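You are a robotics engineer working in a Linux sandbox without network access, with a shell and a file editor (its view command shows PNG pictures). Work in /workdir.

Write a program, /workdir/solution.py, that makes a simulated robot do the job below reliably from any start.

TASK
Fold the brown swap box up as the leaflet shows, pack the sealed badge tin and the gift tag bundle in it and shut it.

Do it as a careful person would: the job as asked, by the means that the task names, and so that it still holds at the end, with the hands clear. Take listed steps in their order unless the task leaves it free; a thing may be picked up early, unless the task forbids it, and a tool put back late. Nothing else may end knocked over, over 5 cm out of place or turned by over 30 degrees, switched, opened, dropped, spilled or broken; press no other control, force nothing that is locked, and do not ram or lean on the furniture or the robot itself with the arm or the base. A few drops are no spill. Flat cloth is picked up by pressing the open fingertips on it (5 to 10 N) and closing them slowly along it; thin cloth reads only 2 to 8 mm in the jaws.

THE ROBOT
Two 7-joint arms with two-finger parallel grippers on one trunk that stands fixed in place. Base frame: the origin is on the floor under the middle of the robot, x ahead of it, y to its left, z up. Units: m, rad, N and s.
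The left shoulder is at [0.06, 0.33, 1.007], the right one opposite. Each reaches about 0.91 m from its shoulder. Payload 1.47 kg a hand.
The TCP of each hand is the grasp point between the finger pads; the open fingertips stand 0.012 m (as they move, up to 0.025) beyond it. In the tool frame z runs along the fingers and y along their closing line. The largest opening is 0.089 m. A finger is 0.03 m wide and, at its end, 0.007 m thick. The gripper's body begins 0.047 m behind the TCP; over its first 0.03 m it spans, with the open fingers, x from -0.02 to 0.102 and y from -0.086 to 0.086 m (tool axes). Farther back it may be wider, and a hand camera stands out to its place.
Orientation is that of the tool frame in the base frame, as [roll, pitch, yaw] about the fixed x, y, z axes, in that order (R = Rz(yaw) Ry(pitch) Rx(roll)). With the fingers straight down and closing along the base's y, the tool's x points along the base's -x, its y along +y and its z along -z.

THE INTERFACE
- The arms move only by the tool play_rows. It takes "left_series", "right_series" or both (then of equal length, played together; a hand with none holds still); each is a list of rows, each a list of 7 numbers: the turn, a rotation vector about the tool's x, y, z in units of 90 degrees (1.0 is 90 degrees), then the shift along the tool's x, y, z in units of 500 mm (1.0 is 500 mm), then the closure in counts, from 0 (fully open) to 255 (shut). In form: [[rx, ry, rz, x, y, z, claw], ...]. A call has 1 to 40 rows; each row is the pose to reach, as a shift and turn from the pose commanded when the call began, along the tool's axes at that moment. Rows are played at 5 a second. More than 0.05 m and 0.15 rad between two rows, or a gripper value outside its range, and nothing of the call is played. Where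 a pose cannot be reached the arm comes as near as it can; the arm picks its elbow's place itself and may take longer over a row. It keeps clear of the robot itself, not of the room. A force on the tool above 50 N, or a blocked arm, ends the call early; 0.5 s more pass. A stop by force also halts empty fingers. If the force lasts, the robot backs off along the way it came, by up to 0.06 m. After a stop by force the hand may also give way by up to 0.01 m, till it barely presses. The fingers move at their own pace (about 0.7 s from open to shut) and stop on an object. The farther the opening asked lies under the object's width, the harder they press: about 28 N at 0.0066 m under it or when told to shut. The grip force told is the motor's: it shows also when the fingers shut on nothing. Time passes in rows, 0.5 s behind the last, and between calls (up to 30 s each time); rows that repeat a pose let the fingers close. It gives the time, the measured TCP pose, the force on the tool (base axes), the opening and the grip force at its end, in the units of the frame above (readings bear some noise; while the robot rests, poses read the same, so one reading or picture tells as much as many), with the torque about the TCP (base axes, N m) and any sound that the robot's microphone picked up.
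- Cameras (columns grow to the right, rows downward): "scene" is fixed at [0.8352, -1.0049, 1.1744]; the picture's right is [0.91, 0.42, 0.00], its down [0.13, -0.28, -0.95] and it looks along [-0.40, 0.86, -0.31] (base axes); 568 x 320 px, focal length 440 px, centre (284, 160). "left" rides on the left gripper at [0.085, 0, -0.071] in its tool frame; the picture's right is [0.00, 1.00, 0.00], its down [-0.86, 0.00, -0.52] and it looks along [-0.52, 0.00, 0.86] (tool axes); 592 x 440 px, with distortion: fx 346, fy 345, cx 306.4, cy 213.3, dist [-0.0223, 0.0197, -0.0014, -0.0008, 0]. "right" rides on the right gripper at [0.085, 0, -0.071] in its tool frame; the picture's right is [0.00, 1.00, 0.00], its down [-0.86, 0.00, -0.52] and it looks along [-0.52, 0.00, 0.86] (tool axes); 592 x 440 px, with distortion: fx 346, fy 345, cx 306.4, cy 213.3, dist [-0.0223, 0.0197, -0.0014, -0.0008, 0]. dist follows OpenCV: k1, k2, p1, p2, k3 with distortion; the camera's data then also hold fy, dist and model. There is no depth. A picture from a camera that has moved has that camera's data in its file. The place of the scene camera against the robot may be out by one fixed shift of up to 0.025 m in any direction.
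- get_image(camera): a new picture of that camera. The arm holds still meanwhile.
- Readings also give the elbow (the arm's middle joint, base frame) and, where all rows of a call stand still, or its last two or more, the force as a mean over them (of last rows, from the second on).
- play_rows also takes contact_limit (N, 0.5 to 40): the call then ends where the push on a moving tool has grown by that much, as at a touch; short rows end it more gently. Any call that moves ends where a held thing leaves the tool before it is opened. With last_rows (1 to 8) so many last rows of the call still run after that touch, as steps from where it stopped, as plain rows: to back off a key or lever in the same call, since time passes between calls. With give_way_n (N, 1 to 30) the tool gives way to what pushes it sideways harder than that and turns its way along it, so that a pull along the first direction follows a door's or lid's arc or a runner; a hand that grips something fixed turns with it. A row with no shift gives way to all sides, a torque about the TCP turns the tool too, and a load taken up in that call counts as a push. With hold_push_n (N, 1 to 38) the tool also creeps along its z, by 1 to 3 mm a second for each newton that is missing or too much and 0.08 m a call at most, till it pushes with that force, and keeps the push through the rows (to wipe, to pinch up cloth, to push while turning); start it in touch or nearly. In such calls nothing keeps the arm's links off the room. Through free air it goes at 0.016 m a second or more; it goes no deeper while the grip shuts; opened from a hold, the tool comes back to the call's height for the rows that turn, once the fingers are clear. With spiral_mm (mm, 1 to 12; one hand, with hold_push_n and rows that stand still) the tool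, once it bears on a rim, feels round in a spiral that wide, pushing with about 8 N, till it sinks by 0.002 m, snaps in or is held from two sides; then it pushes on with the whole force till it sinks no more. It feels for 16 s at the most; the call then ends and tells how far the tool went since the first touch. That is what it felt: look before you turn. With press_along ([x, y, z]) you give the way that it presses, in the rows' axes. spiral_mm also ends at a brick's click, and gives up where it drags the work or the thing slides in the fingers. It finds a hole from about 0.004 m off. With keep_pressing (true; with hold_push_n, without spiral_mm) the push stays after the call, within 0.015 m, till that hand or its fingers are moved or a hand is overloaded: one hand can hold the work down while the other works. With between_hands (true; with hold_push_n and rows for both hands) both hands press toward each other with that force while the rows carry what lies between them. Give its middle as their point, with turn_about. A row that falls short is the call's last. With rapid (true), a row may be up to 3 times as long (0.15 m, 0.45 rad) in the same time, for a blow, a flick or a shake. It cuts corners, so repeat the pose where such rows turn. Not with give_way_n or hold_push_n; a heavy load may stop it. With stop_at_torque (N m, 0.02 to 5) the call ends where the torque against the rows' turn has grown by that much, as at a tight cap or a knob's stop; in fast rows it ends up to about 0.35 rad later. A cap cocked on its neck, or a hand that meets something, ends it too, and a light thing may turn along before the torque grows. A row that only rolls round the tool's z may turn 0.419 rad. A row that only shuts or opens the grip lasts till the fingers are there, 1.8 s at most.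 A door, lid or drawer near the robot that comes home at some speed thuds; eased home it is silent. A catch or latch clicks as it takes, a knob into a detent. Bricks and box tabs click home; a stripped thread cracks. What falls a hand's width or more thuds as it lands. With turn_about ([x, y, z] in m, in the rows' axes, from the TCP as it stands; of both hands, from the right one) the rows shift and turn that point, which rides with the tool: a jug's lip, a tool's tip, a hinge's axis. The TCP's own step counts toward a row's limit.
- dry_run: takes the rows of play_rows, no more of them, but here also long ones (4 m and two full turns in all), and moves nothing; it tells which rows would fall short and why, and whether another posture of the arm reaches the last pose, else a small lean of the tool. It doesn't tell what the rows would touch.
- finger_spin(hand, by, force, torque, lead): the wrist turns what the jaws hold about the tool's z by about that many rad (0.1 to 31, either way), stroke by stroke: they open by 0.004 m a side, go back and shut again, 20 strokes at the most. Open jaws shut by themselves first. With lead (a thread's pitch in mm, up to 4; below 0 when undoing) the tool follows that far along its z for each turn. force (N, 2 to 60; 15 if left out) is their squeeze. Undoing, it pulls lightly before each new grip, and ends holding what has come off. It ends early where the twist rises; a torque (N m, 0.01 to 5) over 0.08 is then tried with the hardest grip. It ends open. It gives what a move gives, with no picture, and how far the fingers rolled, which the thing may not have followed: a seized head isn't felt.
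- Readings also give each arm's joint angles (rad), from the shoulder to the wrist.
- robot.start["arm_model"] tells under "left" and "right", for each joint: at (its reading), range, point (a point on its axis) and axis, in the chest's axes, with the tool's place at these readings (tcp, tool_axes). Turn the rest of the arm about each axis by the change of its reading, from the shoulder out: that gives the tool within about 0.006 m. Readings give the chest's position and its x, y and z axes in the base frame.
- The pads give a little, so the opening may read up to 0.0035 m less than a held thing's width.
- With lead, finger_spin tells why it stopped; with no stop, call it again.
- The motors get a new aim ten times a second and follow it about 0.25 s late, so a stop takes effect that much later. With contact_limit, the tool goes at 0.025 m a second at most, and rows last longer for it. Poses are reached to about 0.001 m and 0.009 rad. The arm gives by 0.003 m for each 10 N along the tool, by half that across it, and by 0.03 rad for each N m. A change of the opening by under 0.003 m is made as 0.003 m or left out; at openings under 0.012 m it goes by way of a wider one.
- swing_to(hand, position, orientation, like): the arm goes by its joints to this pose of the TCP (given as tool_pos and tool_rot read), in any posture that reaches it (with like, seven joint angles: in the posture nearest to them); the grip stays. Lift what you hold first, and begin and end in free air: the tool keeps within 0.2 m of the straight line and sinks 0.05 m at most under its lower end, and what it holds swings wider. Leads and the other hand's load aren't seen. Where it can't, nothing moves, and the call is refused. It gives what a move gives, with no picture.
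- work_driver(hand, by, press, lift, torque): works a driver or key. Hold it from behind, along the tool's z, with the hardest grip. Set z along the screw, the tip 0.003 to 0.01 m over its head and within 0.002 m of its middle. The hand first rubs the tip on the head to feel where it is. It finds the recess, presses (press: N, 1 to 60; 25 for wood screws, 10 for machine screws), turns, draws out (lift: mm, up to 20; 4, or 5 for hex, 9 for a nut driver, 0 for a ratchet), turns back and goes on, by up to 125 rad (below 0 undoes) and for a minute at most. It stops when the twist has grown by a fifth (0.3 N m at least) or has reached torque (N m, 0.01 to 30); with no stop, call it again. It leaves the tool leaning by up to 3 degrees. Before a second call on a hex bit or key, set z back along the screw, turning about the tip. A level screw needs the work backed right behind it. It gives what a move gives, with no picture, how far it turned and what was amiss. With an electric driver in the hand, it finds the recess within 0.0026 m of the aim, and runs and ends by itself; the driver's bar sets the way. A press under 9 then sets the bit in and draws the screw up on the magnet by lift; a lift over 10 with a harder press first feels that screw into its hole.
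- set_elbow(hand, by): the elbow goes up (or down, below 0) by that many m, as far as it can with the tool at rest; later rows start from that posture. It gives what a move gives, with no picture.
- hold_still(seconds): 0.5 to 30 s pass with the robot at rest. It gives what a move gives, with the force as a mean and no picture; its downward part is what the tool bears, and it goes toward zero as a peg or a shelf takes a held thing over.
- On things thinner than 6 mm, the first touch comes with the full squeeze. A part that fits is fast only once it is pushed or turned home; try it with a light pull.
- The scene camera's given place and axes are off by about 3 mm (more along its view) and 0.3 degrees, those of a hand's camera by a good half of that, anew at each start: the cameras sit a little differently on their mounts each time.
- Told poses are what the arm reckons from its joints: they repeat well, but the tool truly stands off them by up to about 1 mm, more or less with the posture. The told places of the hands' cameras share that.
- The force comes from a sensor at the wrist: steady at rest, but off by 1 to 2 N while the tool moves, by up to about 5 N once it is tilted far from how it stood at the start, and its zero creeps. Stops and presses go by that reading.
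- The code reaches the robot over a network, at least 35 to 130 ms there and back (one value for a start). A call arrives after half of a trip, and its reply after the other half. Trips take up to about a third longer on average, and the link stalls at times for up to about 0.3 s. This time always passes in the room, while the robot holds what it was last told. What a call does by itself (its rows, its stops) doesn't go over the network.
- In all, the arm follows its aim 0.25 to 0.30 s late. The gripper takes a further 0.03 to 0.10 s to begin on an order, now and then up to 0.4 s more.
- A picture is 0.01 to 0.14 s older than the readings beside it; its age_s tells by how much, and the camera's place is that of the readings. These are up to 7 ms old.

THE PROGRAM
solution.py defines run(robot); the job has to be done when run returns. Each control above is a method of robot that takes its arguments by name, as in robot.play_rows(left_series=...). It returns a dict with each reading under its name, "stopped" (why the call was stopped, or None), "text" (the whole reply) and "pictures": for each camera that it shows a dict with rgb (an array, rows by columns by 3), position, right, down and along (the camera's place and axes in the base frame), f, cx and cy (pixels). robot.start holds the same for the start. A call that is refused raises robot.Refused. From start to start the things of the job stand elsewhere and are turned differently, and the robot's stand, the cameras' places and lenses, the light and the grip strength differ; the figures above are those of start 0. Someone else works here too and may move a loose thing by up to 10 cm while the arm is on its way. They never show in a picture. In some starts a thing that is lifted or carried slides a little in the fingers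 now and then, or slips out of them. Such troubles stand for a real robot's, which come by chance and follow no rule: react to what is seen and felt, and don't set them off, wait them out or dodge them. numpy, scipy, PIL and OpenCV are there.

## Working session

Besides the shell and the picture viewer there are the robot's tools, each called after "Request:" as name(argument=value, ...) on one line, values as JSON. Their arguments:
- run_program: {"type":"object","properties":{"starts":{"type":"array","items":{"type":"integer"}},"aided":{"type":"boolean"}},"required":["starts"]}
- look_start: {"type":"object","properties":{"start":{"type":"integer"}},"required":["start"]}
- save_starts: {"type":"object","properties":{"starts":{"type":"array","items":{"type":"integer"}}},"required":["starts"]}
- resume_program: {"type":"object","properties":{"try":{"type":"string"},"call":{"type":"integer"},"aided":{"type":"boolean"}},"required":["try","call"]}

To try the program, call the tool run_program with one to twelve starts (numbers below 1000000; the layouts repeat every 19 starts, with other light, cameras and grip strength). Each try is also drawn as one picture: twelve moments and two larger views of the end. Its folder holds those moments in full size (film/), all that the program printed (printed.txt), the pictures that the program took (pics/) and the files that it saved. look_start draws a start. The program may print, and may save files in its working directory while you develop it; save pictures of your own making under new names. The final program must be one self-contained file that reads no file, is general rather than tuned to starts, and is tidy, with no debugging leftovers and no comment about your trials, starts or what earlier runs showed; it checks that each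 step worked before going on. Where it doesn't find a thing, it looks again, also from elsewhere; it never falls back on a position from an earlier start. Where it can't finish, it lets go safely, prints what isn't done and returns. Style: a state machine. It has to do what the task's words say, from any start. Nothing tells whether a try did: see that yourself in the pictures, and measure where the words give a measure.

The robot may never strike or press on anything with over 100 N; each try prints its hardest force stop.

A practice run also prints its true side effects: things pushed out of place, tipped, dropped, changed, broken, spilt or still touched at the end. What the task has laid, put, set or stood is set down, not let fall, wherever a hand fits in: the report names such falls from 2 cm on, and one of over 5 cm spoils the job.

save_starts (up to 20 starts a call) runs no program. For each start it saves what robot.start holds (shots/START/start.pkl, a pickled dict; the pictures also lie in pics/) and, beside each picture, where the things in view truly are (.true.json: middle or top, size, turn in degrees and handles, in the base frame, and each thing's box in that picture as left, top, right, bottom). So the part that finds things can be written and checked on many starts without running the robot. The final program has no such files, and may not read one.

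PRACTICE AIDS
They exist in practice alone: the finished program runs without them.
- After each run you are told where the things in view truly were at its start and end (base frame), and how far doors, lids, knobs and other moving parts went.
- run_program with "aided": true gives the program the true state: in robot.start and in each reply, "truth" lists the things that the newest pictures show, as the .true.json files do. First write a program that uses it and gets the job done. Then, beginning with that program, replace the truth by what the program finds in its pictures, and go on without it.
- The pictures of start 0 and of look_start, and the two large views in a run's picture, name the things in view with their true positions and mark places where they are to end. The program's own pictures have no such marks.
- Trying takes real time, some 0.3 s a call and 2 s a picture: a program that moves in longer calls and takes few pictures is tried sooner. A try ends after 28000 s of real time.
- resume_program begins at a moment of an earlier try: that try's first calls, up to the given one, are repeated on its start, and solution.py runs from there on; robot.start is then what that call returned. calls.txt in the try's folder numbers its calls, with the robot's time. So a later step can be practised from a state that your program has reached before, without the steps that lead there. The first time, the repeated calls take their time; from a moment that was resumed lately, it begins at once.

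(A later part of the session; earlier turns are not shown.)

Request:
run_program(starts=[120,124,125,126,127,128,129,130,131,132,133])

```text
start 120: the program ran to its end; ended at 1313 s after 608 calls; force stops 1, the hardest at 50 N; side effects: none; picture: runs/106_start120/film.png
truly, at the start (base frame, m): brown swap box middle [0.553, -0.165, 0.737], turned -148.0 degrees; sealed badge tin middle [0.821, -0.133, 0.743], turned -95.0 degrees; brown swap box inside top [0.554, -0.166, 0.738], turned -148.0 degrees; gift tag bundle middle [0.563, 0.135, 0.743], turned 98.0 degrees; brown swap box right back ear middle [0.521, -0.299, 0.737], turned to 0.0 degrees (shut 90.0, open 0.0); brown swap box right side middle [0.47, -0.216, 0.737], turned to -0.0 degrees (shut 90.0, open 0.0); brown swap box right lid wing middle [0.581, -0.376, 0.737], turned to 0.0 degrees (shut 90.0, open 0.0); brown swap box back wall middle [0.605, -0.248, 0.737], turned to 0.0 degrees (shut 90.0, open 0.0); brown swap box right front ear middle [0.417, -0.131, 0.737], turned to -0.0 degrees (shut 90.0, open 0.0); brown swap box lid middle [0.654, -0.327, 0.737], turned to 0.0 degrees (shut 90.0, open 0.0); tape measure case middle [0.354, -0.099, 0.771], turned -30.0 degrees; brown swap box front wall middle [0.501, -0.081, 0.737], turned to -0.2 degrees (shut 90.0, open 0.0); brown swap box inner wall middle [0.475, -0.039, 0.737], turned to 0.0 degrees (shut 90.0, open 0.0); brown swap box wall top middle [0.488, -0.06, 0.737], turned to -0.0 degrees (shut 90.0, open 0.0); brown swap box left back ear middle [0.688, -0.196, 0.737], turned to 0.0 degrees (shut 90.0, open 0.0); brown swap box left front ear middle [0.584, -0.028, 0.737], turned to -0.0 degrees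 (shut 90.0, open 0.0)
truly, at the end (base frame, m): brown swap box inside top [0.61, -0.101, 0.738], turned 167.0 degrees
truly, parts that move: brown swap box right back ear turns from 90 (shut) to 0 (open) degrees: 0 at the start, -12.3 to 107.2 on the way, 89.4 at the end; brown swap box right side turns from 90 (shut) to 0 (open) degrees: -0 at the start, -0 to 141.1 on the way, 89.1 at the end; brown swap box right lid wing turns from 90 (shut) to 0 (open) degrees: 0 at the start, 0 to 172 on the way, 94.4 at the end; brown swap box back wall turns from 90 (shut) to 0 (open) degrees: 0 at the start, -1.3 to 90.6 on the way, 87.1 at the end; brown swap box right front ear turns from 90 (shut) to 0 (open) degrees: -0 at the start, -12.3 to 91.6 on the way, 89.5 at the end; brown swap box lid turns from 90 (shut) to 0 (open) degrees: 0 at the start, -0.4 to 93.4 on the way, 93.4 at the end; brown swap box front wall turns from 90 (shut) to 0 (open) degrees: -0.2 at the start, -0.2 to 90.7 on the way, 89.3 at the end; brown swap box inner wall turns from 90 (shut) to 0 (open) degrees: 0 at the start, 0 to 123.2 on the way, 93.6 at the end
Trying to fold the back ears in: the box is not where it was
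Trying to roll the inner wall in: stopped in row 3 (right hand): the force on the tool passed its limit at 50 N (the readings are from after the stop); the commanded pose is now the measured one
The box is folded, packed and shut.

start 124: the program ran to its end; ended at 1313 s after 602 calls; force stops 0; side effects: none; picture: runs/106_start124/film.png
truly, at the start (base frame, m): brown swap box middle [0.553, 0.015, 0.736], turned -22.0 degrees; sealed badge tin middle [0.817, 0.031, 0.743], turned -119.0 degrees; brown swap box inside top [0.554, 0.016, 0.738], turned -22.0 degrees; gift tag bundle middle [0.451, 0.208, 0.743], turned -78.0 degrees; brown swap box left lid wing middle [0.544, 0.228, 0.736], turned to 0.0 degrees (shut 90.0, open 0.0); brown swap box left back ear middle [0.499, 0.142, 0.736], turned to 0.0 degrees (shut 90.0, open 0.0); brown swap box left side middle [0.462, 0.051, 0.736], turned to 0.0 degrees (shut 90.0, open 0.0); brown swap box lid middle [0.625, 0.192, 0.736], turned to 0.0 degrees (shut 90.0, open 0.0); brown swap box back wall middle [0.59, 0.106, 0.736], turned to -0.0 degrees (shut 90.0, open 0.0); brown swap box inner wall middle [0.498, -0.122, 0.736], turned to 0.0 degrees (shut 90.0, open 0.0); brown swap box wall top middle [0.507, -0.099, 0.736], turned to 0.0 degrees (shut 90.0, open 0.0); brown swap box front wall middle [0.517, -0.076, 0.736], turned to -0.0 degrees (shut 90.0, open 0.0); brown swap box left front ear middle [0.425, -0.042, 0.736], turned to -0.0 degrees (shut 90.0, open 0.0); brown swap box lid flap middle [0.658, 0.274, 0.736], turned to 0.0 degrees (shut 90.0, open 0.0); tape measure case middle [0.319, 0.007, 0.771], turned -30.0 degrees; brown swap box right front ear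 middle [0.607, -0.115, 0.736], turned to -0.0 degrees (shut 90.0, open 0.0)
truly, at the end (base frame, m): brown swap box middle [0.545, 0.039, 0.736], turned 28.0 degrees; brown swap box inside top [0.544, 0.041, 0.738], turned 28.0 degrees
truly, parts that move: brown swap box left lid wing turns from 90 (shut) to 0 (open) degrees: 0 at the start, -0.2 to 163 on the way, 89.2 at the end; brown swap box left back ear turns from 90 (shut) to 0 (open) degrees: 0 at the start, -21.8 to 92.7 on the way, 89.4 at the end; brown swap box left side turns from 90 (shut) to 0 (open) degrees: 0 at the start, 0 to 144.4 on the way, 89.1 at the end; brown swap box lid turns from 90 (shut) to 0 (open) degrees: 0 at the start, -0.5 to 92 on the way, 92 at the end; brown swap box back wall turns from 90 (shut) to 0 (open) degrees: -0 at the start, -1.3 to 90.6 on the way, 88.5 at the end; brown swap box inner wall turns from 90 (shut) to 0 (open) degrees: 0 at the start, 0 to 123.9 on the way, 94 at the end; brown swap box wall top turns from 90 (shut) to 0 (open) degrees: 0 at the start, -0.5 to 86.8 on the way, 85 at the end; brown swap box front wall turns from 90 (shut) to 0 (open) degrees: -0 at the start, -0.1 to 90.7 on the way, 89.3 at the end
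The box is folded, packed and shut.

start 125: the program ran to its end; ended at 1424 s after 665 calls; force stops 0; side effects: none; picture: runs/106_start125/film.png
truly, at the start (base frame, m): brown swap box middle [0.553, -0.003, 0.737], turned -34.0 degrees; sealed badge tin middle [0.75, -0.041, 0.743], turned -16.0 degrees; brown swap box inside top [0.554, -0.002, 0.738], turned -34.0 degrees; gift tag bundle middle [0.578, 0.24, 0.746], turned 163.0 degrees; brown swap box inner wall middle [0.47, -0.125, 0.737], turned to -0.0 degrees (shut 90.0, open 0.0); brown swap box wall top middle [0.484, -0.105, 0.737], turned to -0.0 degrees (shut 90.0, open 0.0); brown swap box front wall middle [0.498, -0.084, 0.737], turned to -0.0 degrees (shut 90.0, open 0.0); brown swap box left front ear middle [0.416, -0.031, 0.737], turned to -0.0 degrees (shut 90.0, open 0.0); tape measure case middle [0.319, 0.007, 0.771], turned -30.0 degrees; brown swap box right front ear middle [0.577, -0.141, 0.736], turned to 0.0 degrees (shut 90.0, open 0.0); brown swap box left side middle [0.472, 0.052, 0.737], turned to -0.0 degrees (shut 90.0, open 0.0); brown swap box left back ear middle [0.528, 0.133, 0.737], turned to 0.0 degrees (shut 90.0, open 0.0); brown swap box right side middle [0.634, -0.059, 0.736], turned to 0.0 degrees (shut 90.0, open 0.0); brown swap box left lid wing middle [0.59, 0.207, 0.736], turned to -0.0 degrees (shut 90.0, open 0.0); brown swap box back wall middle [0.609, 0.078, 0.737], turned to -0.0 degrees (shut 90.0, open 0.0); brown swap box lid middle [0.661, 0.155, 0.737], turned to -0.0 degrees (shut 90.0, open 0.0)
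truly, at the end (base frame, m): brown swap box middle [0.619, -0.036, 0.736], turned 21.0 degrees; brown swap box inside top [0.618, -0.035, 0.738], turned 21.0 degrees
truly, parts that move: brown swap box inner wall turns from 90 (shut) to 0 (open) degrees: -0 at the start, -0 to 113 on the way, 90.4 at the end; brown swap box wall top turns from 90 (shut) to 0 (open) degrees: -0 at the start, -0.5 to 88.8 on the way, 88.6 at the end; brown swap box front wall turns from 90 (shut) to 0 (open) degrees: -0 at the start, -0.1 to 90.7 on the way, 89.3 at the end; brown swap box left front ear turns from 90 (shut) to 0 (open) degrees: -0 at the start, -15.1 to 90.9 on the way, 89.5 at the end; brown swap box right front ear turns from 90 (shut) to 0 (open) degrees: 0 at the start, -8.4 to 90.9 on the way, 89.5 at the end; brown swap box left side turns from 90 (shut) to 0 (open) degrees: -0 at the start, -0 to 142.4 on the way, 89.6 at the end; brown swap box left back ear turns from 90 (shut) to 0 (open) degrees: 0 at the start, -15.1 to 97.4 on the way, 89.4 at the end; brown swap box right side turns from 90 (shut) to 0 (open) degrees: 0 at the start, 0 to 139.2 on the way, 89.4 at the end
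The box is folded, packed and shut.

start 126: the program ran to its end; ended at 1293 s after 600 calls; force stops 0; side effects: none; picture: runs/106_start126/film.png
truly, at the start (base frame, m): brown swap box middle [0.512, 0.021, 0.736], turned -29.0 degrees; sealed badge tin middle [0.753, 0.08, 0.743], turned 176.0 degrees; brown swap box inside top [0.513, 0.022, 0.738], turned -29.0 degrees; gift tag bundle middle [0.495, 0.32, 0.743], turned -7.0 degrees; brown swap box inner wall middle [0.44, -0.108, 0.736], turned to 0.0 degrees (shut 90.0, open 0.0); brown swap box wall top middle [0.452, -0.087, 0.736], turned to 0.0 degrees (shut 90.0, open 0.0); brown swap box front wall middle [0.464, -0.065, 0.736], turned to -0.0 degrees (shut 90.0, open 0.0); brown swap box right front ear middle [0.549, -0.115, 0.736], turned to -0.0 degrees (shut 90.0, open 0.0); brown swap box left front ear middle [0.378, -0.019, 0.736], turned to -0.0 degrees (shut 90.0, open 0.0); brown swap box right side middle [0.598, -0.027, 0.736], turned to 0.0 degrees (shut 90.0, open 0.0); brown swap box left side middle [0.426, 0.068, 0.736], turned to 0.0 degrees (shut 90.0, open 0.0); brown swap box left lid wing middle [0.529, 0.233, 0.736], turned to 0.0 degrees (shut 90.0, open 0.0); brown swap box left back ear middle [0.474, 0.154, 0.736], turned to 0.0 degrees (shut 90.0, open 0.0); tape measure case middle [0.319, 0.077, 0.771], turned -30.0 degrees; brown swap box back wall middle [0.56, 0.107, 0.736], turned to -0.0 degrees (shut 90.0, open 0.0); brown swap box right back ear middle [0.645, 0.058, 0.736], turned to 0.0 degrees (shut 90.0, open 0.0)
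truly, at the end (base frame, m): brown swap box middle [0.564, 0.072, 0.736], turned 14.0 degrees; brown swap box inside top [0.563, 0.074, 0.738], turned 14.0 degrees
truly, parts that move: brown swap box inner wall turns from 90 (shut) to 0 (open) degrees: 0 at the start, 0 to 126.8 on the way, 94.1 at the end; brown swap box wall top turns from 90 (shut) to 0 (open) degrees: 0 at the start, -0.1 to 86.5 on the way, 84.9 at the end; brown swap box front wall turns from 90 (shut) to 0 (open) degrees: -0 at the start, -0.1 to 90.7 on the way, 89.3 at the end; brown swap box right front ear turns from 90 (shut) to 0 (open) degrees: -0 at the start, -8 to 90.9 on the way, 89.5 at the end; brown swap box left front ear turns from 90 (shut) to 0 (open) degrees: -0 at the start, -16.2 to 90.9 on the way, 89.5 at the end; brown swap box right side turns from 90 (shut) to 0 (open) degrees: 0 at the start, 0 to 139 on the way, 89.4 at the end; brown swap box left side turns from 90 (shut) to 0 (open) degrees: 0 at the start, 0 to 142.7 on the way, 89.4 at the end; brown swap box left lid wing turns from 90 (shut) to 0 (open) degrees: 0 at the start, 0 to 165 on the way, 90.1 at the end
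The box is folded, packed and shut.

start 127: the program ran to its end; ended at 1760 s after 836 calls; force stops 0; side effects: none; picture: runs/106_start127/film.png
truly, at the start (base frame, m): brown swap box middle [0.641, 0.016, 0.737], turned 176.0 degrees; sealed badge tin middle [0.694, 0.259, 0.743], turned 95.0 degrees; brown swap box inside top [0.64, 0.014, 0.738], turned 176.0 degrees; gift tag bundle middle [0.509, 0.197, 0.743], turned 151.0 degrees; tape measure case middle [0.389, 0.007, 0.771], turned -30.0 degrees; brown swap box right front ear middle [0.551, 0.123, 0.737], turned to -0.0 degrees (shut 90.0, open 0.0); brown swap box inner wall middle [0.652, 0.163, 0.737], turned to 0.0 degrees (shut 90.0, open 0.0); brown swap box wall top middle [0.65, 0.138, 0.737], turned to -0.0 degrees (shut 90.0, open 0.0); brown swap box front wall middle [0.648, 0.114, 0.737], turned to -0.2 degrees (shut 90.0, open 0.0); brown swap box right back ear middle [0.536, -0.074, 0.737], turned to 0.0 degrees (shut 90.0, open 0.0); brown swap box right lid wing middle [0.538, -0.171, 0.737], turned to 0.0 degrees (shut 90.0, open 0.0); brown swap box right side middle [0.543, 0.023, 0.737], turned to -0.0 degrees (shut 90.0, open 0.0); brown swap box back wall middle [0.633, -0.082, 0.737], turned to 0.0 degrees (shut 90.0, open 0.0); brown swap box lid middle [0.626, -0.175, 0.737], turned to 0.0 degrees (shut 90.0, open 0.0); brown swap box left front ear middle [0.746, 0.108, 0.737], turned to -0.0 degrees (shut 90.0, open 0.0); brown swap box lid flap middle [0.619, -0.263, 0.737], turned to 0.1 degrees (shut 90.0, open 0.0)
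truly, at the end (base frame, m): brown swap box middle [0.597, 0.008, 0.736], turned -178.0 degrees; brown swap box inside top [0.597, 0.007, 0.738], turned -178.0 degrees
truly, parts that move: brown swap box right front ear turns from 90 (shut) to 0 (open) degrees: -0 at the start, -12.5 to 90.9 on the way, 89.5 at the end; brown swap box inner wall turns from 90 (shut) to 0 (open) degrees: 0 at the start, 0 to 136.3 on the way, 95.2 at the end; brown swap box wall top turns from 90 (shut) to 0 (open) degrees: -0 at the start, -1.3 to 85.8 on the way, 83.8 at the end; brown swap box front wall turns from 90 (shut) to 0 (open) degrees: -0.2 at the start, -0.2 to 90.8 on the way, 89.3 at the end; brown swap box right back ear turns from 90 (shut) to 0 (open) degrees: 0 at the start, -12.5 to 95.8 on the way, 89.5 at the end; brown swap box right lid wing turns from 90 (shut) to 0 (open) degrees: 0 at the start, -0.2 to 172 on the way, 93.8 at the end; brown swap box right side turns from 90 (shut) to 0 (open) degrees: -0 at the start, -0 to 141.1 on the way, 89.4 at the end; brown swap box back wall turns from 90 (shut) to 0 (open) degrees: 0 at the start, -1.5 to 90.6 on the way, 89.2 at the end
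Trying to fold the right side up: the finger slid off the card's edge
Trying to fold the right side up: the finger slid off the card's edge
Trying to fold the left wing: stopped in row 6 (right hand): the held thing left the tool; the commanded pose is now the measured one
The box is folded, packed and shut.

start 128: the program ran to its end; ended at 1328 s after 628 calls; force stops 1, the hardest at 50 N; side effects: none; picture: runs/106_start128/film.png
truly, at the start (base frame, m): brown swap box middle [0.633, 0.0, 0.737], turned 178.0 degrees; sealed badge tin middle [0.812, -0.084, 0.743], turned 93.0 degrees; brown swap box inside top [0.633, -0.002, 0.738], turned 178.0 degrees; gift tag bundle middle [0.508, 0.161, 0.743], turned 152.0 degrees; brown swap box right lid wing middle [0.539, -0.191, 0.737], turned to 0.0 degrees (shut 90.0, open 0.0); brown swap box lid flap middle [0.625, -0.28, 0.737], turned to 0.1 degrees (shut 90.0, open 0.0); brown swap box lid middle [0.627, -0.191, 0.737], turned to 0.0 degrees (shut 90.0, open 0.0); brown swap box right back ear middle [0.533, -0.095, 0.737], turned to 0.0 degrees (shut 90.0, open 0.0); brown swap box back wall middle [0.63, -0.098, 0.737], turned to 0.0 degrees (shut 90.0, open 0.0); brown swap box right front ear middle [0.539, 0.103, 0.737], turned to -0.0 degrees (shut 90.0, open 0.0); brown swap box left lid wing middle [0.716, -0.197, 0.737], turned to 0.0 degrees (shut 90.0, open 0.0); tape measure case middle [0.354, -0.099, 0.771], turned -30.0 degrees; brown swap box right side middle [0.535, 0.003, 0.737], turned to -0.0 degrees (shut 90.0, open 0.0); brown swap box left back ear middle [0.728, -0.101, 0.737], turned to 0.0 degrees (shut 90.0, open 0.0); brown swap box inner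 wall middle [0.638, 0.147, 0.737], turned to 0.0 degrees (shut 90.0, open 0.0); brown swap box wall top middle [0.637, 0.123, 0.737], turned to -0.0 degrees (shut 90.0, open 0.0)
truly, at the end (base frame, m): brown swap box inside top [0.639, -0.083, 0.738], turned 167.0 degrees
truly, parts that move: brown swap box right lid wing turns from 90 (shut) to 0 (open) degrees: 0 at the start, -0.1 to 172 on the way, 93.2 at the end; brown swap box lid flap turns from 90 (shut) to 0 (open) degrees: 0.1 at the start, -1.5 to 96.4 on the way, 85.5 at the end; brown swap box lid turns from 90 (shut) to 0 (open) degrees: 0 at the start, -0.4 to 94.2 on the way, 94.2 at the end; brown swap box right back ear turns from 90 (shut) to 0 (open) degrees: 0 at the start, -16.1 to 108.2 on the way, 89.4 at the end; brown swap box back wall turns from 90 (shut) to 0 (open) degrees: 0 at the start, -1.2 to 90.6 on the way, 87.8 at the end; brown swap box right front ear turns from 90 (shut) to 0 (open) degrees: -0 at the start, -16.1 to 92.7 on the way, 89.5 at the end; brown swap box left lid wing turns from 90 (shut) to 0 (open) degrees: 0 at the start, 0 to 172 on the way, 94.6 at the end; brown swap box right side turns from 90 (shut) to 0 (open) degrees: -0 at the start, -0 to 142.6 on the way, 89.4 at the end
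Trying to roll the inner wall in: stopped in row 8 (right hand): the force on the tool passed its limit at 50 N (the readings are from after the stop); the commanded pose is now the measured one
The box is folded, packed and shut.

start 129: the program ran to its end; ended at 1305 s after 608 calls; force stops 0; side effects: none; picture: runs/106_start129/film.png
truly, at the start (base frame, m): brown swap box middle [0.533, -0.06, 0.736], turned -35.0 degrees; sealed badge tin middle [0.76, -0.134, 0.743], turned -151.0 degrees; brown swap box inside top [0.534, -0.059, 0.738], turned -35.0 degrees; gift tag bundle middle [0.398, 0.138, 0.743], turned -39.0 degrees; brown swap box left back ear middle [0.509, 0.076, 0.736], turned to 0.0 degrees (shut 90.0, open 0.0); brown swap box left lid wing middle [0.572, 0.15, 0.736], turned to 0.0 degrees (shut 90.0, open 0.0); tape measure case middle [0.319, 0.007, 0.771], turned -30.0 degrees; brown swap box inner wall middle [0.449, -0.181, 0.736], turned to 0.0 degrees (shut 90.0, open 0.0); brown swap box wall top middle [0.463, -0.161, 0.736], turned to 0.0 degrees (shut 90.0, open 0.0); brown swap box left side middle [0.453, -0.004, 0.736], turned to 0.0 degrees (shut 90.0, open 0.0); brown swap box front wall middle [0.477, -0.141, 0.736], turned to -0.0 degrees (shut 90.0, open 0.0); brown swap box left front ear middle [0.396, -0.086, 0.736], turned to -0.0 degrees (shut 90.0, open 0.0); brown swap box right front ear middle [0.556, -0.198, 0.736], turned to -0.0 degrees (shut 90.0, open 0.0); brown swap box back wall middle [0.59, 0.021, 0.736], turned to -0.0 degrees (shut 90.0, open 0.0); brown swap box lid middle [0.643, 0.097, 0.736], turned to 0.0 degrees (shut 90.0, open 0.0); brown swap box lid flap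 middle [0.693, 0.17, 0.736], turned to 0.0 degrees (shut 90.0, open 0.0)
truly, at the end (base frame, m): brown swap box middle [0.578, -0.037, 0.736], turned 21.0 degrees; brown swap box inside top [0.577, -0.035, 0.738], turned 21.0 degrees
truly, parts that move: brown swap box left back ear turns from 90 (shut) to 0 (open) degrees: 0 at the start, -14.6 to 94.4 on the way, 89.4 at the end; brown swap box left lid wing turns from 90 (shut) to 0 (open) degrees: 0 at the start, -0.2 to 164.5 on the way, 88.9 at the end; brown swap box inner wall turns from 90 (shut) to 0 (open) degrees: 0 at the start, 0 to 127.6 on the way, 93.4 at the end; brown swap box wall top turns from 90 (shut) to 0 (open) degrees: 0 at the start, 0 to 87.3 on the way, 85.6 at the end; brown swap box left side turns from 90 (shut) to 0 (open) degrees: 0 at the start, 0 to 142.1 on the way, 89.1 at the end; brown swap box front wall turns from 90 (shut) to 0 (open) degrees: -0 at the start, -0.1 to 90.7 on the way, 89.3 at the end; brown swap box left front ear turns from 90 (shut) to 0 (open) degrees: -0 at the start, -14.6 to 90.9 on the way, 89.5 at the end; brown swap box right front ear turns from 90 (shut) to 0 (open) degrees: -0 at the start, -8.7 to 90.9 on the way, 89.5 at the end
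The box is folded, packed and shut.

start 130: the program ran to its end; ended at 1565 s after 732 calls; force stops 0; side effects: none; picture: runs/106_start130/film.png
truly, at the start (base frame, m): brown swap box middle [0.438, -0.283, 0.737], turned -169.0 degrees; sealed badge tin middle [0.686, -0.62, 0.743], turned 162.0 degrees; brown swap box inside top [0.438, -0.285, 0.738], turned -169.0 degrees; gift tag bundle middle [0.619, -0.182, 0.743], turned -92.0 degrees; felt pen middle [0.544, -0.716, 0.86], turned -90.0 degrees; brown swap box right lid wing middle [0.388, -0.491, 0.737], turned to 0.0 degrees (shut 90.0, open 0.0); brown swap box lid flap middle [0.49, -0.558, 0.737], turned to 0.1 degrees (shut 90.0, open 0.0); brown swap box lid middle [0.474, -0.471, 0.737], turned to 0.0 degrees (shut 90.0, open 0.0); brown swap box inner wall middle [0.41, -0.138, 0.737], turned to 0.0 degrees (shut 90.0, open 0.0); felt pen middle [0.535, -0.768, 0.86], turned -90.0 degrees; brown swap box right back ear middle [0.36, -0.398, 0.737], turned to 0.0 degrees (shut 90.0, open 0.0); brown swap box wall top middle [0.415, -0.163, 0.737], turned to -0.0 degrees (shut 90.0, open 0.0); felt pen middle [0.596, -0.726, 0.86], turned -90.0 degrees; brown swap box left front ear middle [0.515, -0.166, 0.737], turned to -0.0 degrees (shut 90.0, open 0.0); brown swap box front wall middle [0.419, -0.187, 0.737], turned to -0.2 degrees (shut 90.0, open 0.0); brown swap box back wall middle [0.456, -0.38, 0.737], turned to 0.0 degrees (shut 90.0, open 0.0)
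truly, at the end (base frame, m): brown swap box middle [0.543, -0.199, 0.736], turned 166.0 degrees; brown swap box inside top [0.542, -0.201, 0.738], turned 166.0 degrees; felt pen middle [0.544, -0.716, 0.86], turned -90.0 degrees; felt pen middle [0.535, -0.768, 0.86], turned -90.0 degrees; felt pen middle [0.596, -0.726, 0.86], turned -90.0 degrees; black caddy cup middle [0.565, -0.747, 0.827], turned -90.0 degrees; felt pen middle [0.587, -0.777, 0.86], turned -90.0 degrees; tape measure case middle [0.28, -0.221, 0.771], turned -75.0 degrees
truly, parts that move: brown swap box right lid wing turns from 90 (shut) to 0 (open) degrees: 0 at the start, -0.1 to 158.4 on the way, 87.5 at the end; brown swap box lid flap turns from 90 (shut) to 0 (open) degrees: 0.1 at the start, -1.3 to 98.6 on the way, 86.3 at the end; brown swap box lid turns from 90 (shut) to 0 (open) degrees: 0 at the start, -0.6 to 93.6 on the way, 93.6 at the end; brown swap box inner wall turns from 90 (shut) to 0 (open) degrees: 0 at the start, 0 to 129.1 on the way, 94.3 at the end; brown swap box right back ear turns from 90 (shut) to 0 (open) degrees: 0 at the start, -17.8 to 94 on the way, 89.5 at the end; brown swap box wall top turns from 90 (shut) to 0 (open) degrees: -0 at the start, -0.1 to 86.5 on the way, 84.7 at the end; brown swap box left front ear turns from 90 (shut) to 0 (open) degrees: -0 at the start, -8.3 to 90.9 on the way, 89.5 at the end; brown swap box front wall turns from 90 (shut) to 0 (open) degrees: -0.2 at the start, -0.2 to 90.8 on the way, 89.3 at the end
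The box is folded, packed and shut.

start 131: the program ran to its end; ended at 1461 s after 680 calls; force stops 0; side effects: none; picture: runs/106_start131/film.png
truly, at the start (base frame, m): brown swap box middle [0.581, 0.003, 0.736], turned -32.0 degrees; sealed badge tin middle [0.861, 0.02, 0.743], turned -51.0 degrees; brown swap box inside top [0.582, 0.004, 0.738], turned -32.0 degrees; gift tag bundle middle [0.425, 0.154, 0.743], turned -167.0 degrees; brown swap box left lid wing middle [0.61, 0.214, 0.736], turned to 0.0 degrees (shut 90.0, open 0.0); brown swap box left back ear middle [0.551, 0.138, 0.736], turned to 0.0 degrees (shut 90.0, open 0.0); brown swap box lid middle [0.683, 0.164, 0.736], turned to 0.0 degrees (shut 90.0, open 0.0); brown swap box lid flap middle [0.731, 0.239, 0.736], turned to 0.0 degrees (shut 90.0, open 0.0); brown swap box inner wall middle [0.502, -0.122, 0.736], turned to 0.0 degrees (shut 90.0, open 0.0); brown swap box back wall middle [0.634, 0.086, 0.736], turned to -0.0 degrees (shut 90.0, open 0.0); brown swap box wall top middle [0.515, -0.101, 0.736], turned to 0.0 degrees (shut 90.0, open 0.0); brown swap box front wall middle [0.528, -0.08, 0.736], turned to -0.0 degrees (shut 90.0, open 0.0); brown swap box left front ear middle [0.444, -0.029, 0.736], turned to -0.0 degrees (shut 90.0, open 0.0); box leaflet middle [0.797, 0.403, 0.859], turned -54.0 degrees; brown swap box left side middle [0.498, 0.055, 0.736], turned to 0.0 degrees (shut 90.0, open 0.0); brown swap box right lid wing middle [0.76, 0.119, 0.736], turned to 0.0 degrees (shut 90.0, open 0.0)
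truly, at the end (base frame, m): brown swap box middle [0.488, 0.039, 0.736], turned 6.0 degrees; brown swap box inside top [0.488, 0.04, 0.738], turned 6.0 degrees
truly, parts that move: brown swap box left lid wing turns from 90 (shut) to 0 (open) degrees: 0 at the start, -0.1 to 172 on the way, 95.5 at the end; brown swap box left back ear turns from 90 (shut) to 0 (open) degrees: 0 at the start, -14.7 to 91.6 on the way, 89.3 at the end; brown swap box lid turns from 90 (shut) to 0 (open) degrees: 0 at the start, -0.5 to 93.9 on the way, 93.9 at the end; brown swap box lid flap turns from 90 (shut) to 0 (open) degrees: 0 at the start, -1.3 to 107.9 on the way, 85.7 at the end; brown swap box inner wall turns from 90 (shut) to 0 (open) degrees: 0 at the start, 0 to 126.2 on the way, 93.4 at the end; brown swap box back wall turns from 90 (shut) to 0 (open) degrees: -0 at the start, -1.3 to 90.6 on the way, 87.4 at the end; brown swap box wall top turns from 90 (shut) to 0 (open) degrees: 0 at the start, -0.4 to 87.5 on the way, 85.7 at the end; brown swap box front wall turns from 90 (shut) to 0 (open) degrees: -0 at the start, -0.1 to 90.7 on the way, 89.3 at the end
Trying to raise the back wall: stopped in row 6 (right hand): the held thing left the tool; the commanded pose is now the measured one
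The box is folded, packed and shut.

start 132: the program ran to its end; ended at 1532 s after 714 calls; force stops 0; side effects: none; picture: runs/106_start132/film.png
truly, at the start (base frame, m): brown swap box middle [0.536, 0.009, 0.736], turned -31.0 degrees; sealed badge tin middle [0.719, -0.08, 0.743], turned -81.0 degrees; brown swap box inside top [0.537, 0.01, 0.738], turned -31.0 degrees; gift tag bundle middle [0.432, 0.191, 0.743], turned 62.0 degrees; brown swap box right front ear middle [0.569, -0.128, 0.736], turned to -0.0 degrees (shut 90.0, open 0.0); felt pen middle [0.856, -0.156, 0.86], turned -45.0 degrees; brown swap box inner wall middle [0.46, -0.118, 0.736], turned to 0.0 degrees (shut 90.0, open 0.0); brown swap box wall top middle [0.473, -0.097, 0.736], turned to 0.0 degrees (shut 90.0, open 0.0); brown swap box front wall middle [0.486, -0.076, 0.736], turned to -0.0 degrees (shut 90.0, open 0.0); brown swap box right side middle [0.62, -0.041, 0.736], turned to 0.0 degrees (shut 90.0, open 0.0); felt pen middle [0.886, -0.2, 0.86], turned -44.0 degrees; felt pen middle [0.899, -0.126, 0.86], turned -44.0 degrees; black caddy cup middle [0.893, -0.163, 0.827], turned -45.0 degrees; brown swap box left back ear middle [0.501, 0.142, 0.736], turned to 0.0 degrees (shut 90.0, open 0.0); felt pen middle [0.929, -0.17, 0.86], turned -45.0 degrees; brown swap box left lid wing middle [0.558, 0.221, 0.736], turned to 0.0 degrees (shut 90.0, open 0.0)
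truly, at the end (base frame, m): brown swap box middle [0.572, -0.003, 0.736], turned 28.0 degrees; brown swap box inside top [0.572, -0.001, 0.738], turned 28.0 degrees
truly, parts that move: brown swap box right front ear turns from 90 (shut) to 0 (open) degrees: -0 at the start, -7.5 to 91 on the way, 89.5 at the end; brown swap box inner wall turns from 90 (shut) to 0 (open) degrees: 0 at the start, 0 to 121.1 on the way, 92.9 at the end; brown swap box wall top turns from 90 (shut) to 0 (open) degrees: 0 at the start, 0 to 87.9 on the way, 86.2 at the end; brown swap box front wall turns from 90 (shut) to 0 (open) degrees: -0 at the start, -0.1 to 90.7 on the way, 89.3 at the end; brown swap box right side turns from 90 (shut) to 0 (open) degrees: 0 at the start, 0 to 138.8 on the way, 89.2 at the end; brown swap box left back ear turns from 90 (shut) to 0 (open) degrees: 0 at the start, -11.3 to 97.6 on the way, 89.4 at the end; brown swap box left lid wing turns from 90 (shut) to 0 (open) degrees: 0 at the start, 0 to 161.6 on the way, 88.6 at the end; brown swap box left front ear turns from 90 (shut) to 0 (open) degrees: -0 at the start, -11.3 to 91 on the way, 89.5 at the end
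The box is folded, packed and shut.

start 133: the program ran to its end; ended at 1160 s after 558 calls; force stops 0; side effects: none; picture: runs/106_start133/film.png
truly, at the start (base frame, m): brown swap box middle [0.55, -0.074, 0.736], turned -10.0 degrees; sealed badge tin middle [0.772, -0.238, 0.743], turned 100.0 degrees; brown swap box inside top [0.55, -0.073, 0.738], turned -10.0 degrees; gift tag bundle middle [0.59, 0.212, 0.746], turned 131.0 degrees; brown swap box left lid wing middle [0.496, 0.132, 0.737], turned to 0.0 degrees (shut 90.0, open 0.0); brown swap box lid middle [0.582, 0.114, 0.737], turned to 0.0 degrees (shut 90.0, open 0.0); brown swap box left back ear middle [0.47, 0.039, 0.736], turned to 0.0 degrees (shut 90.0, open 0.0); brown swap box lid flap middle [0.598, 0.201, 0.736], turned to -0.0 degrees (shut 90.0, open 0.0); brown swap box back wall middle [0.566, 0.022, 0.736], turned to 0.0 degrees (shut 90.0, open 0.0); brown swap box right lid wing middle [0.67, 0.102, 0.737], turned to 0.0 degrees (shut 90.0, open 0.0); brown swap box left side middle [0.453, -0.058, 0.736], turned to 0.0 degrees (shut 90.0, open 0.0); brown swap box inner wall middle [0.524, -0.22, 0.736], turned to 0.0 degrees (shut 90.0, open 0.0); brown swap box left front ear middle [0.436, -0.156, 0.736], turned to 0.0 degrees (shut 90.0, open 0.0); brown swap box wall top middle [0.528, -0.196, 0.736], turned to 0.0 degrees (shut 90.0, open 0.0); brown swap box front wall middle [0.533, -0.171, 0.736], turned to 0.0 degrees (shut 90.0, open 0.0); tape measure case middle [0.354, -0.099, 0.771], turned -30.0 degrees
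truly, at the end (base frame, m): brown swap box middle [0.529, -0.128, 0.736], turned 7.0 degrees; brown swap box inside top [0.529, -0.126, 0.738], turned 7.0 degrees
truly, parts that move: brown swap box left lid wing turns from 90 (shut) to 0 (open) degrees: 0 at the start, -0.4 to 172 on the way, 94.1 at the end; brown swap box lid turns from 90 (shut) to 0 (open) degrees: 0 at the start, -0.5 to 93.9 on the way, 93.9 at the end; brown swap box left back ear turns from 90 (shut) to 0 (open) degrees: 0 at the start, -14.8 to 99.4 on the way, 89.4 at the end; brown swap box lid flap turns from 90 (shut) to 0 (open) degrees: -0 at the start, -1.3 to 109.8 on the way, 85.9 at the end; brown swap box back wall turns from 90 (shut) to 0 (open) degrees: 0 at the start, -1.4 to 90.6 on the way, 88.4 at the end; brown swap box right lid wing turns from 90 (shut) to 0 (open) degrees: 0 at the start, 0 to 172 on the way, 94.1 at the end; brown swap box left side turns from 90 (shut) to 0 (open) degrees: 0 at the start, 0 to 142.3 on the way, 89.4 at the end; brown swap box inner wall turns from 90 (shut) to 0 (open) degrees: 0 at the start, 0 to 115.4 on the way, 91.1 at the end
The box is folded, packed and shut.
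```

```bash
cd /workdir/dev; cat fin.py; python3 fin.py 106
```

```text
# fin.py RUN : per start, the last picture that shows both things and the last picture of all
import sys; exec(open('/workdir/dev/off.py').read())
ims=[]
for d in sorted(glob.glob(f'/workdir/runs/{sys.argv[1]}_start*'),key=lambda d:int(d.split('start')[1])):
    if len(sys.argv)>2 and d.split('start')[1] not in sys.argv[2:]: continue
    fs=runpics(d.split('/')[-1]); both=None
    for f in fs[::-1][2:14]:
        try: v=loadview(f)
        except Trouble: continue
        if v.red.sum()>600 and v.blue.sum()>300: both=f; break
    for f in (both or fs[-5],fs[-1]):
        im=np.array(Image.open(f).convert('RGB'))[10:370,90:530]; im=np.clip(im*(200/np.percentile(im,95)),0,255).astype(np.uint8)
        im=cv2.resize(im,None,fx=0.55,fy=0.55,interpolation=cv2.INTER_AREA)
        cv2.putText(im,d.split('start')[1]+' '+f.split('/')[-1][:-4],(3,14),0,0.45,(0,255,0),1); ims.append(im)
while len(ims)%6: ims.append(0*ims[0])
Image.fromarray(np.vstack([np.hstack(ims[i:i+6]) for i in range(0,len(ims),6)])).save('/workdir/pics/s.png')
```

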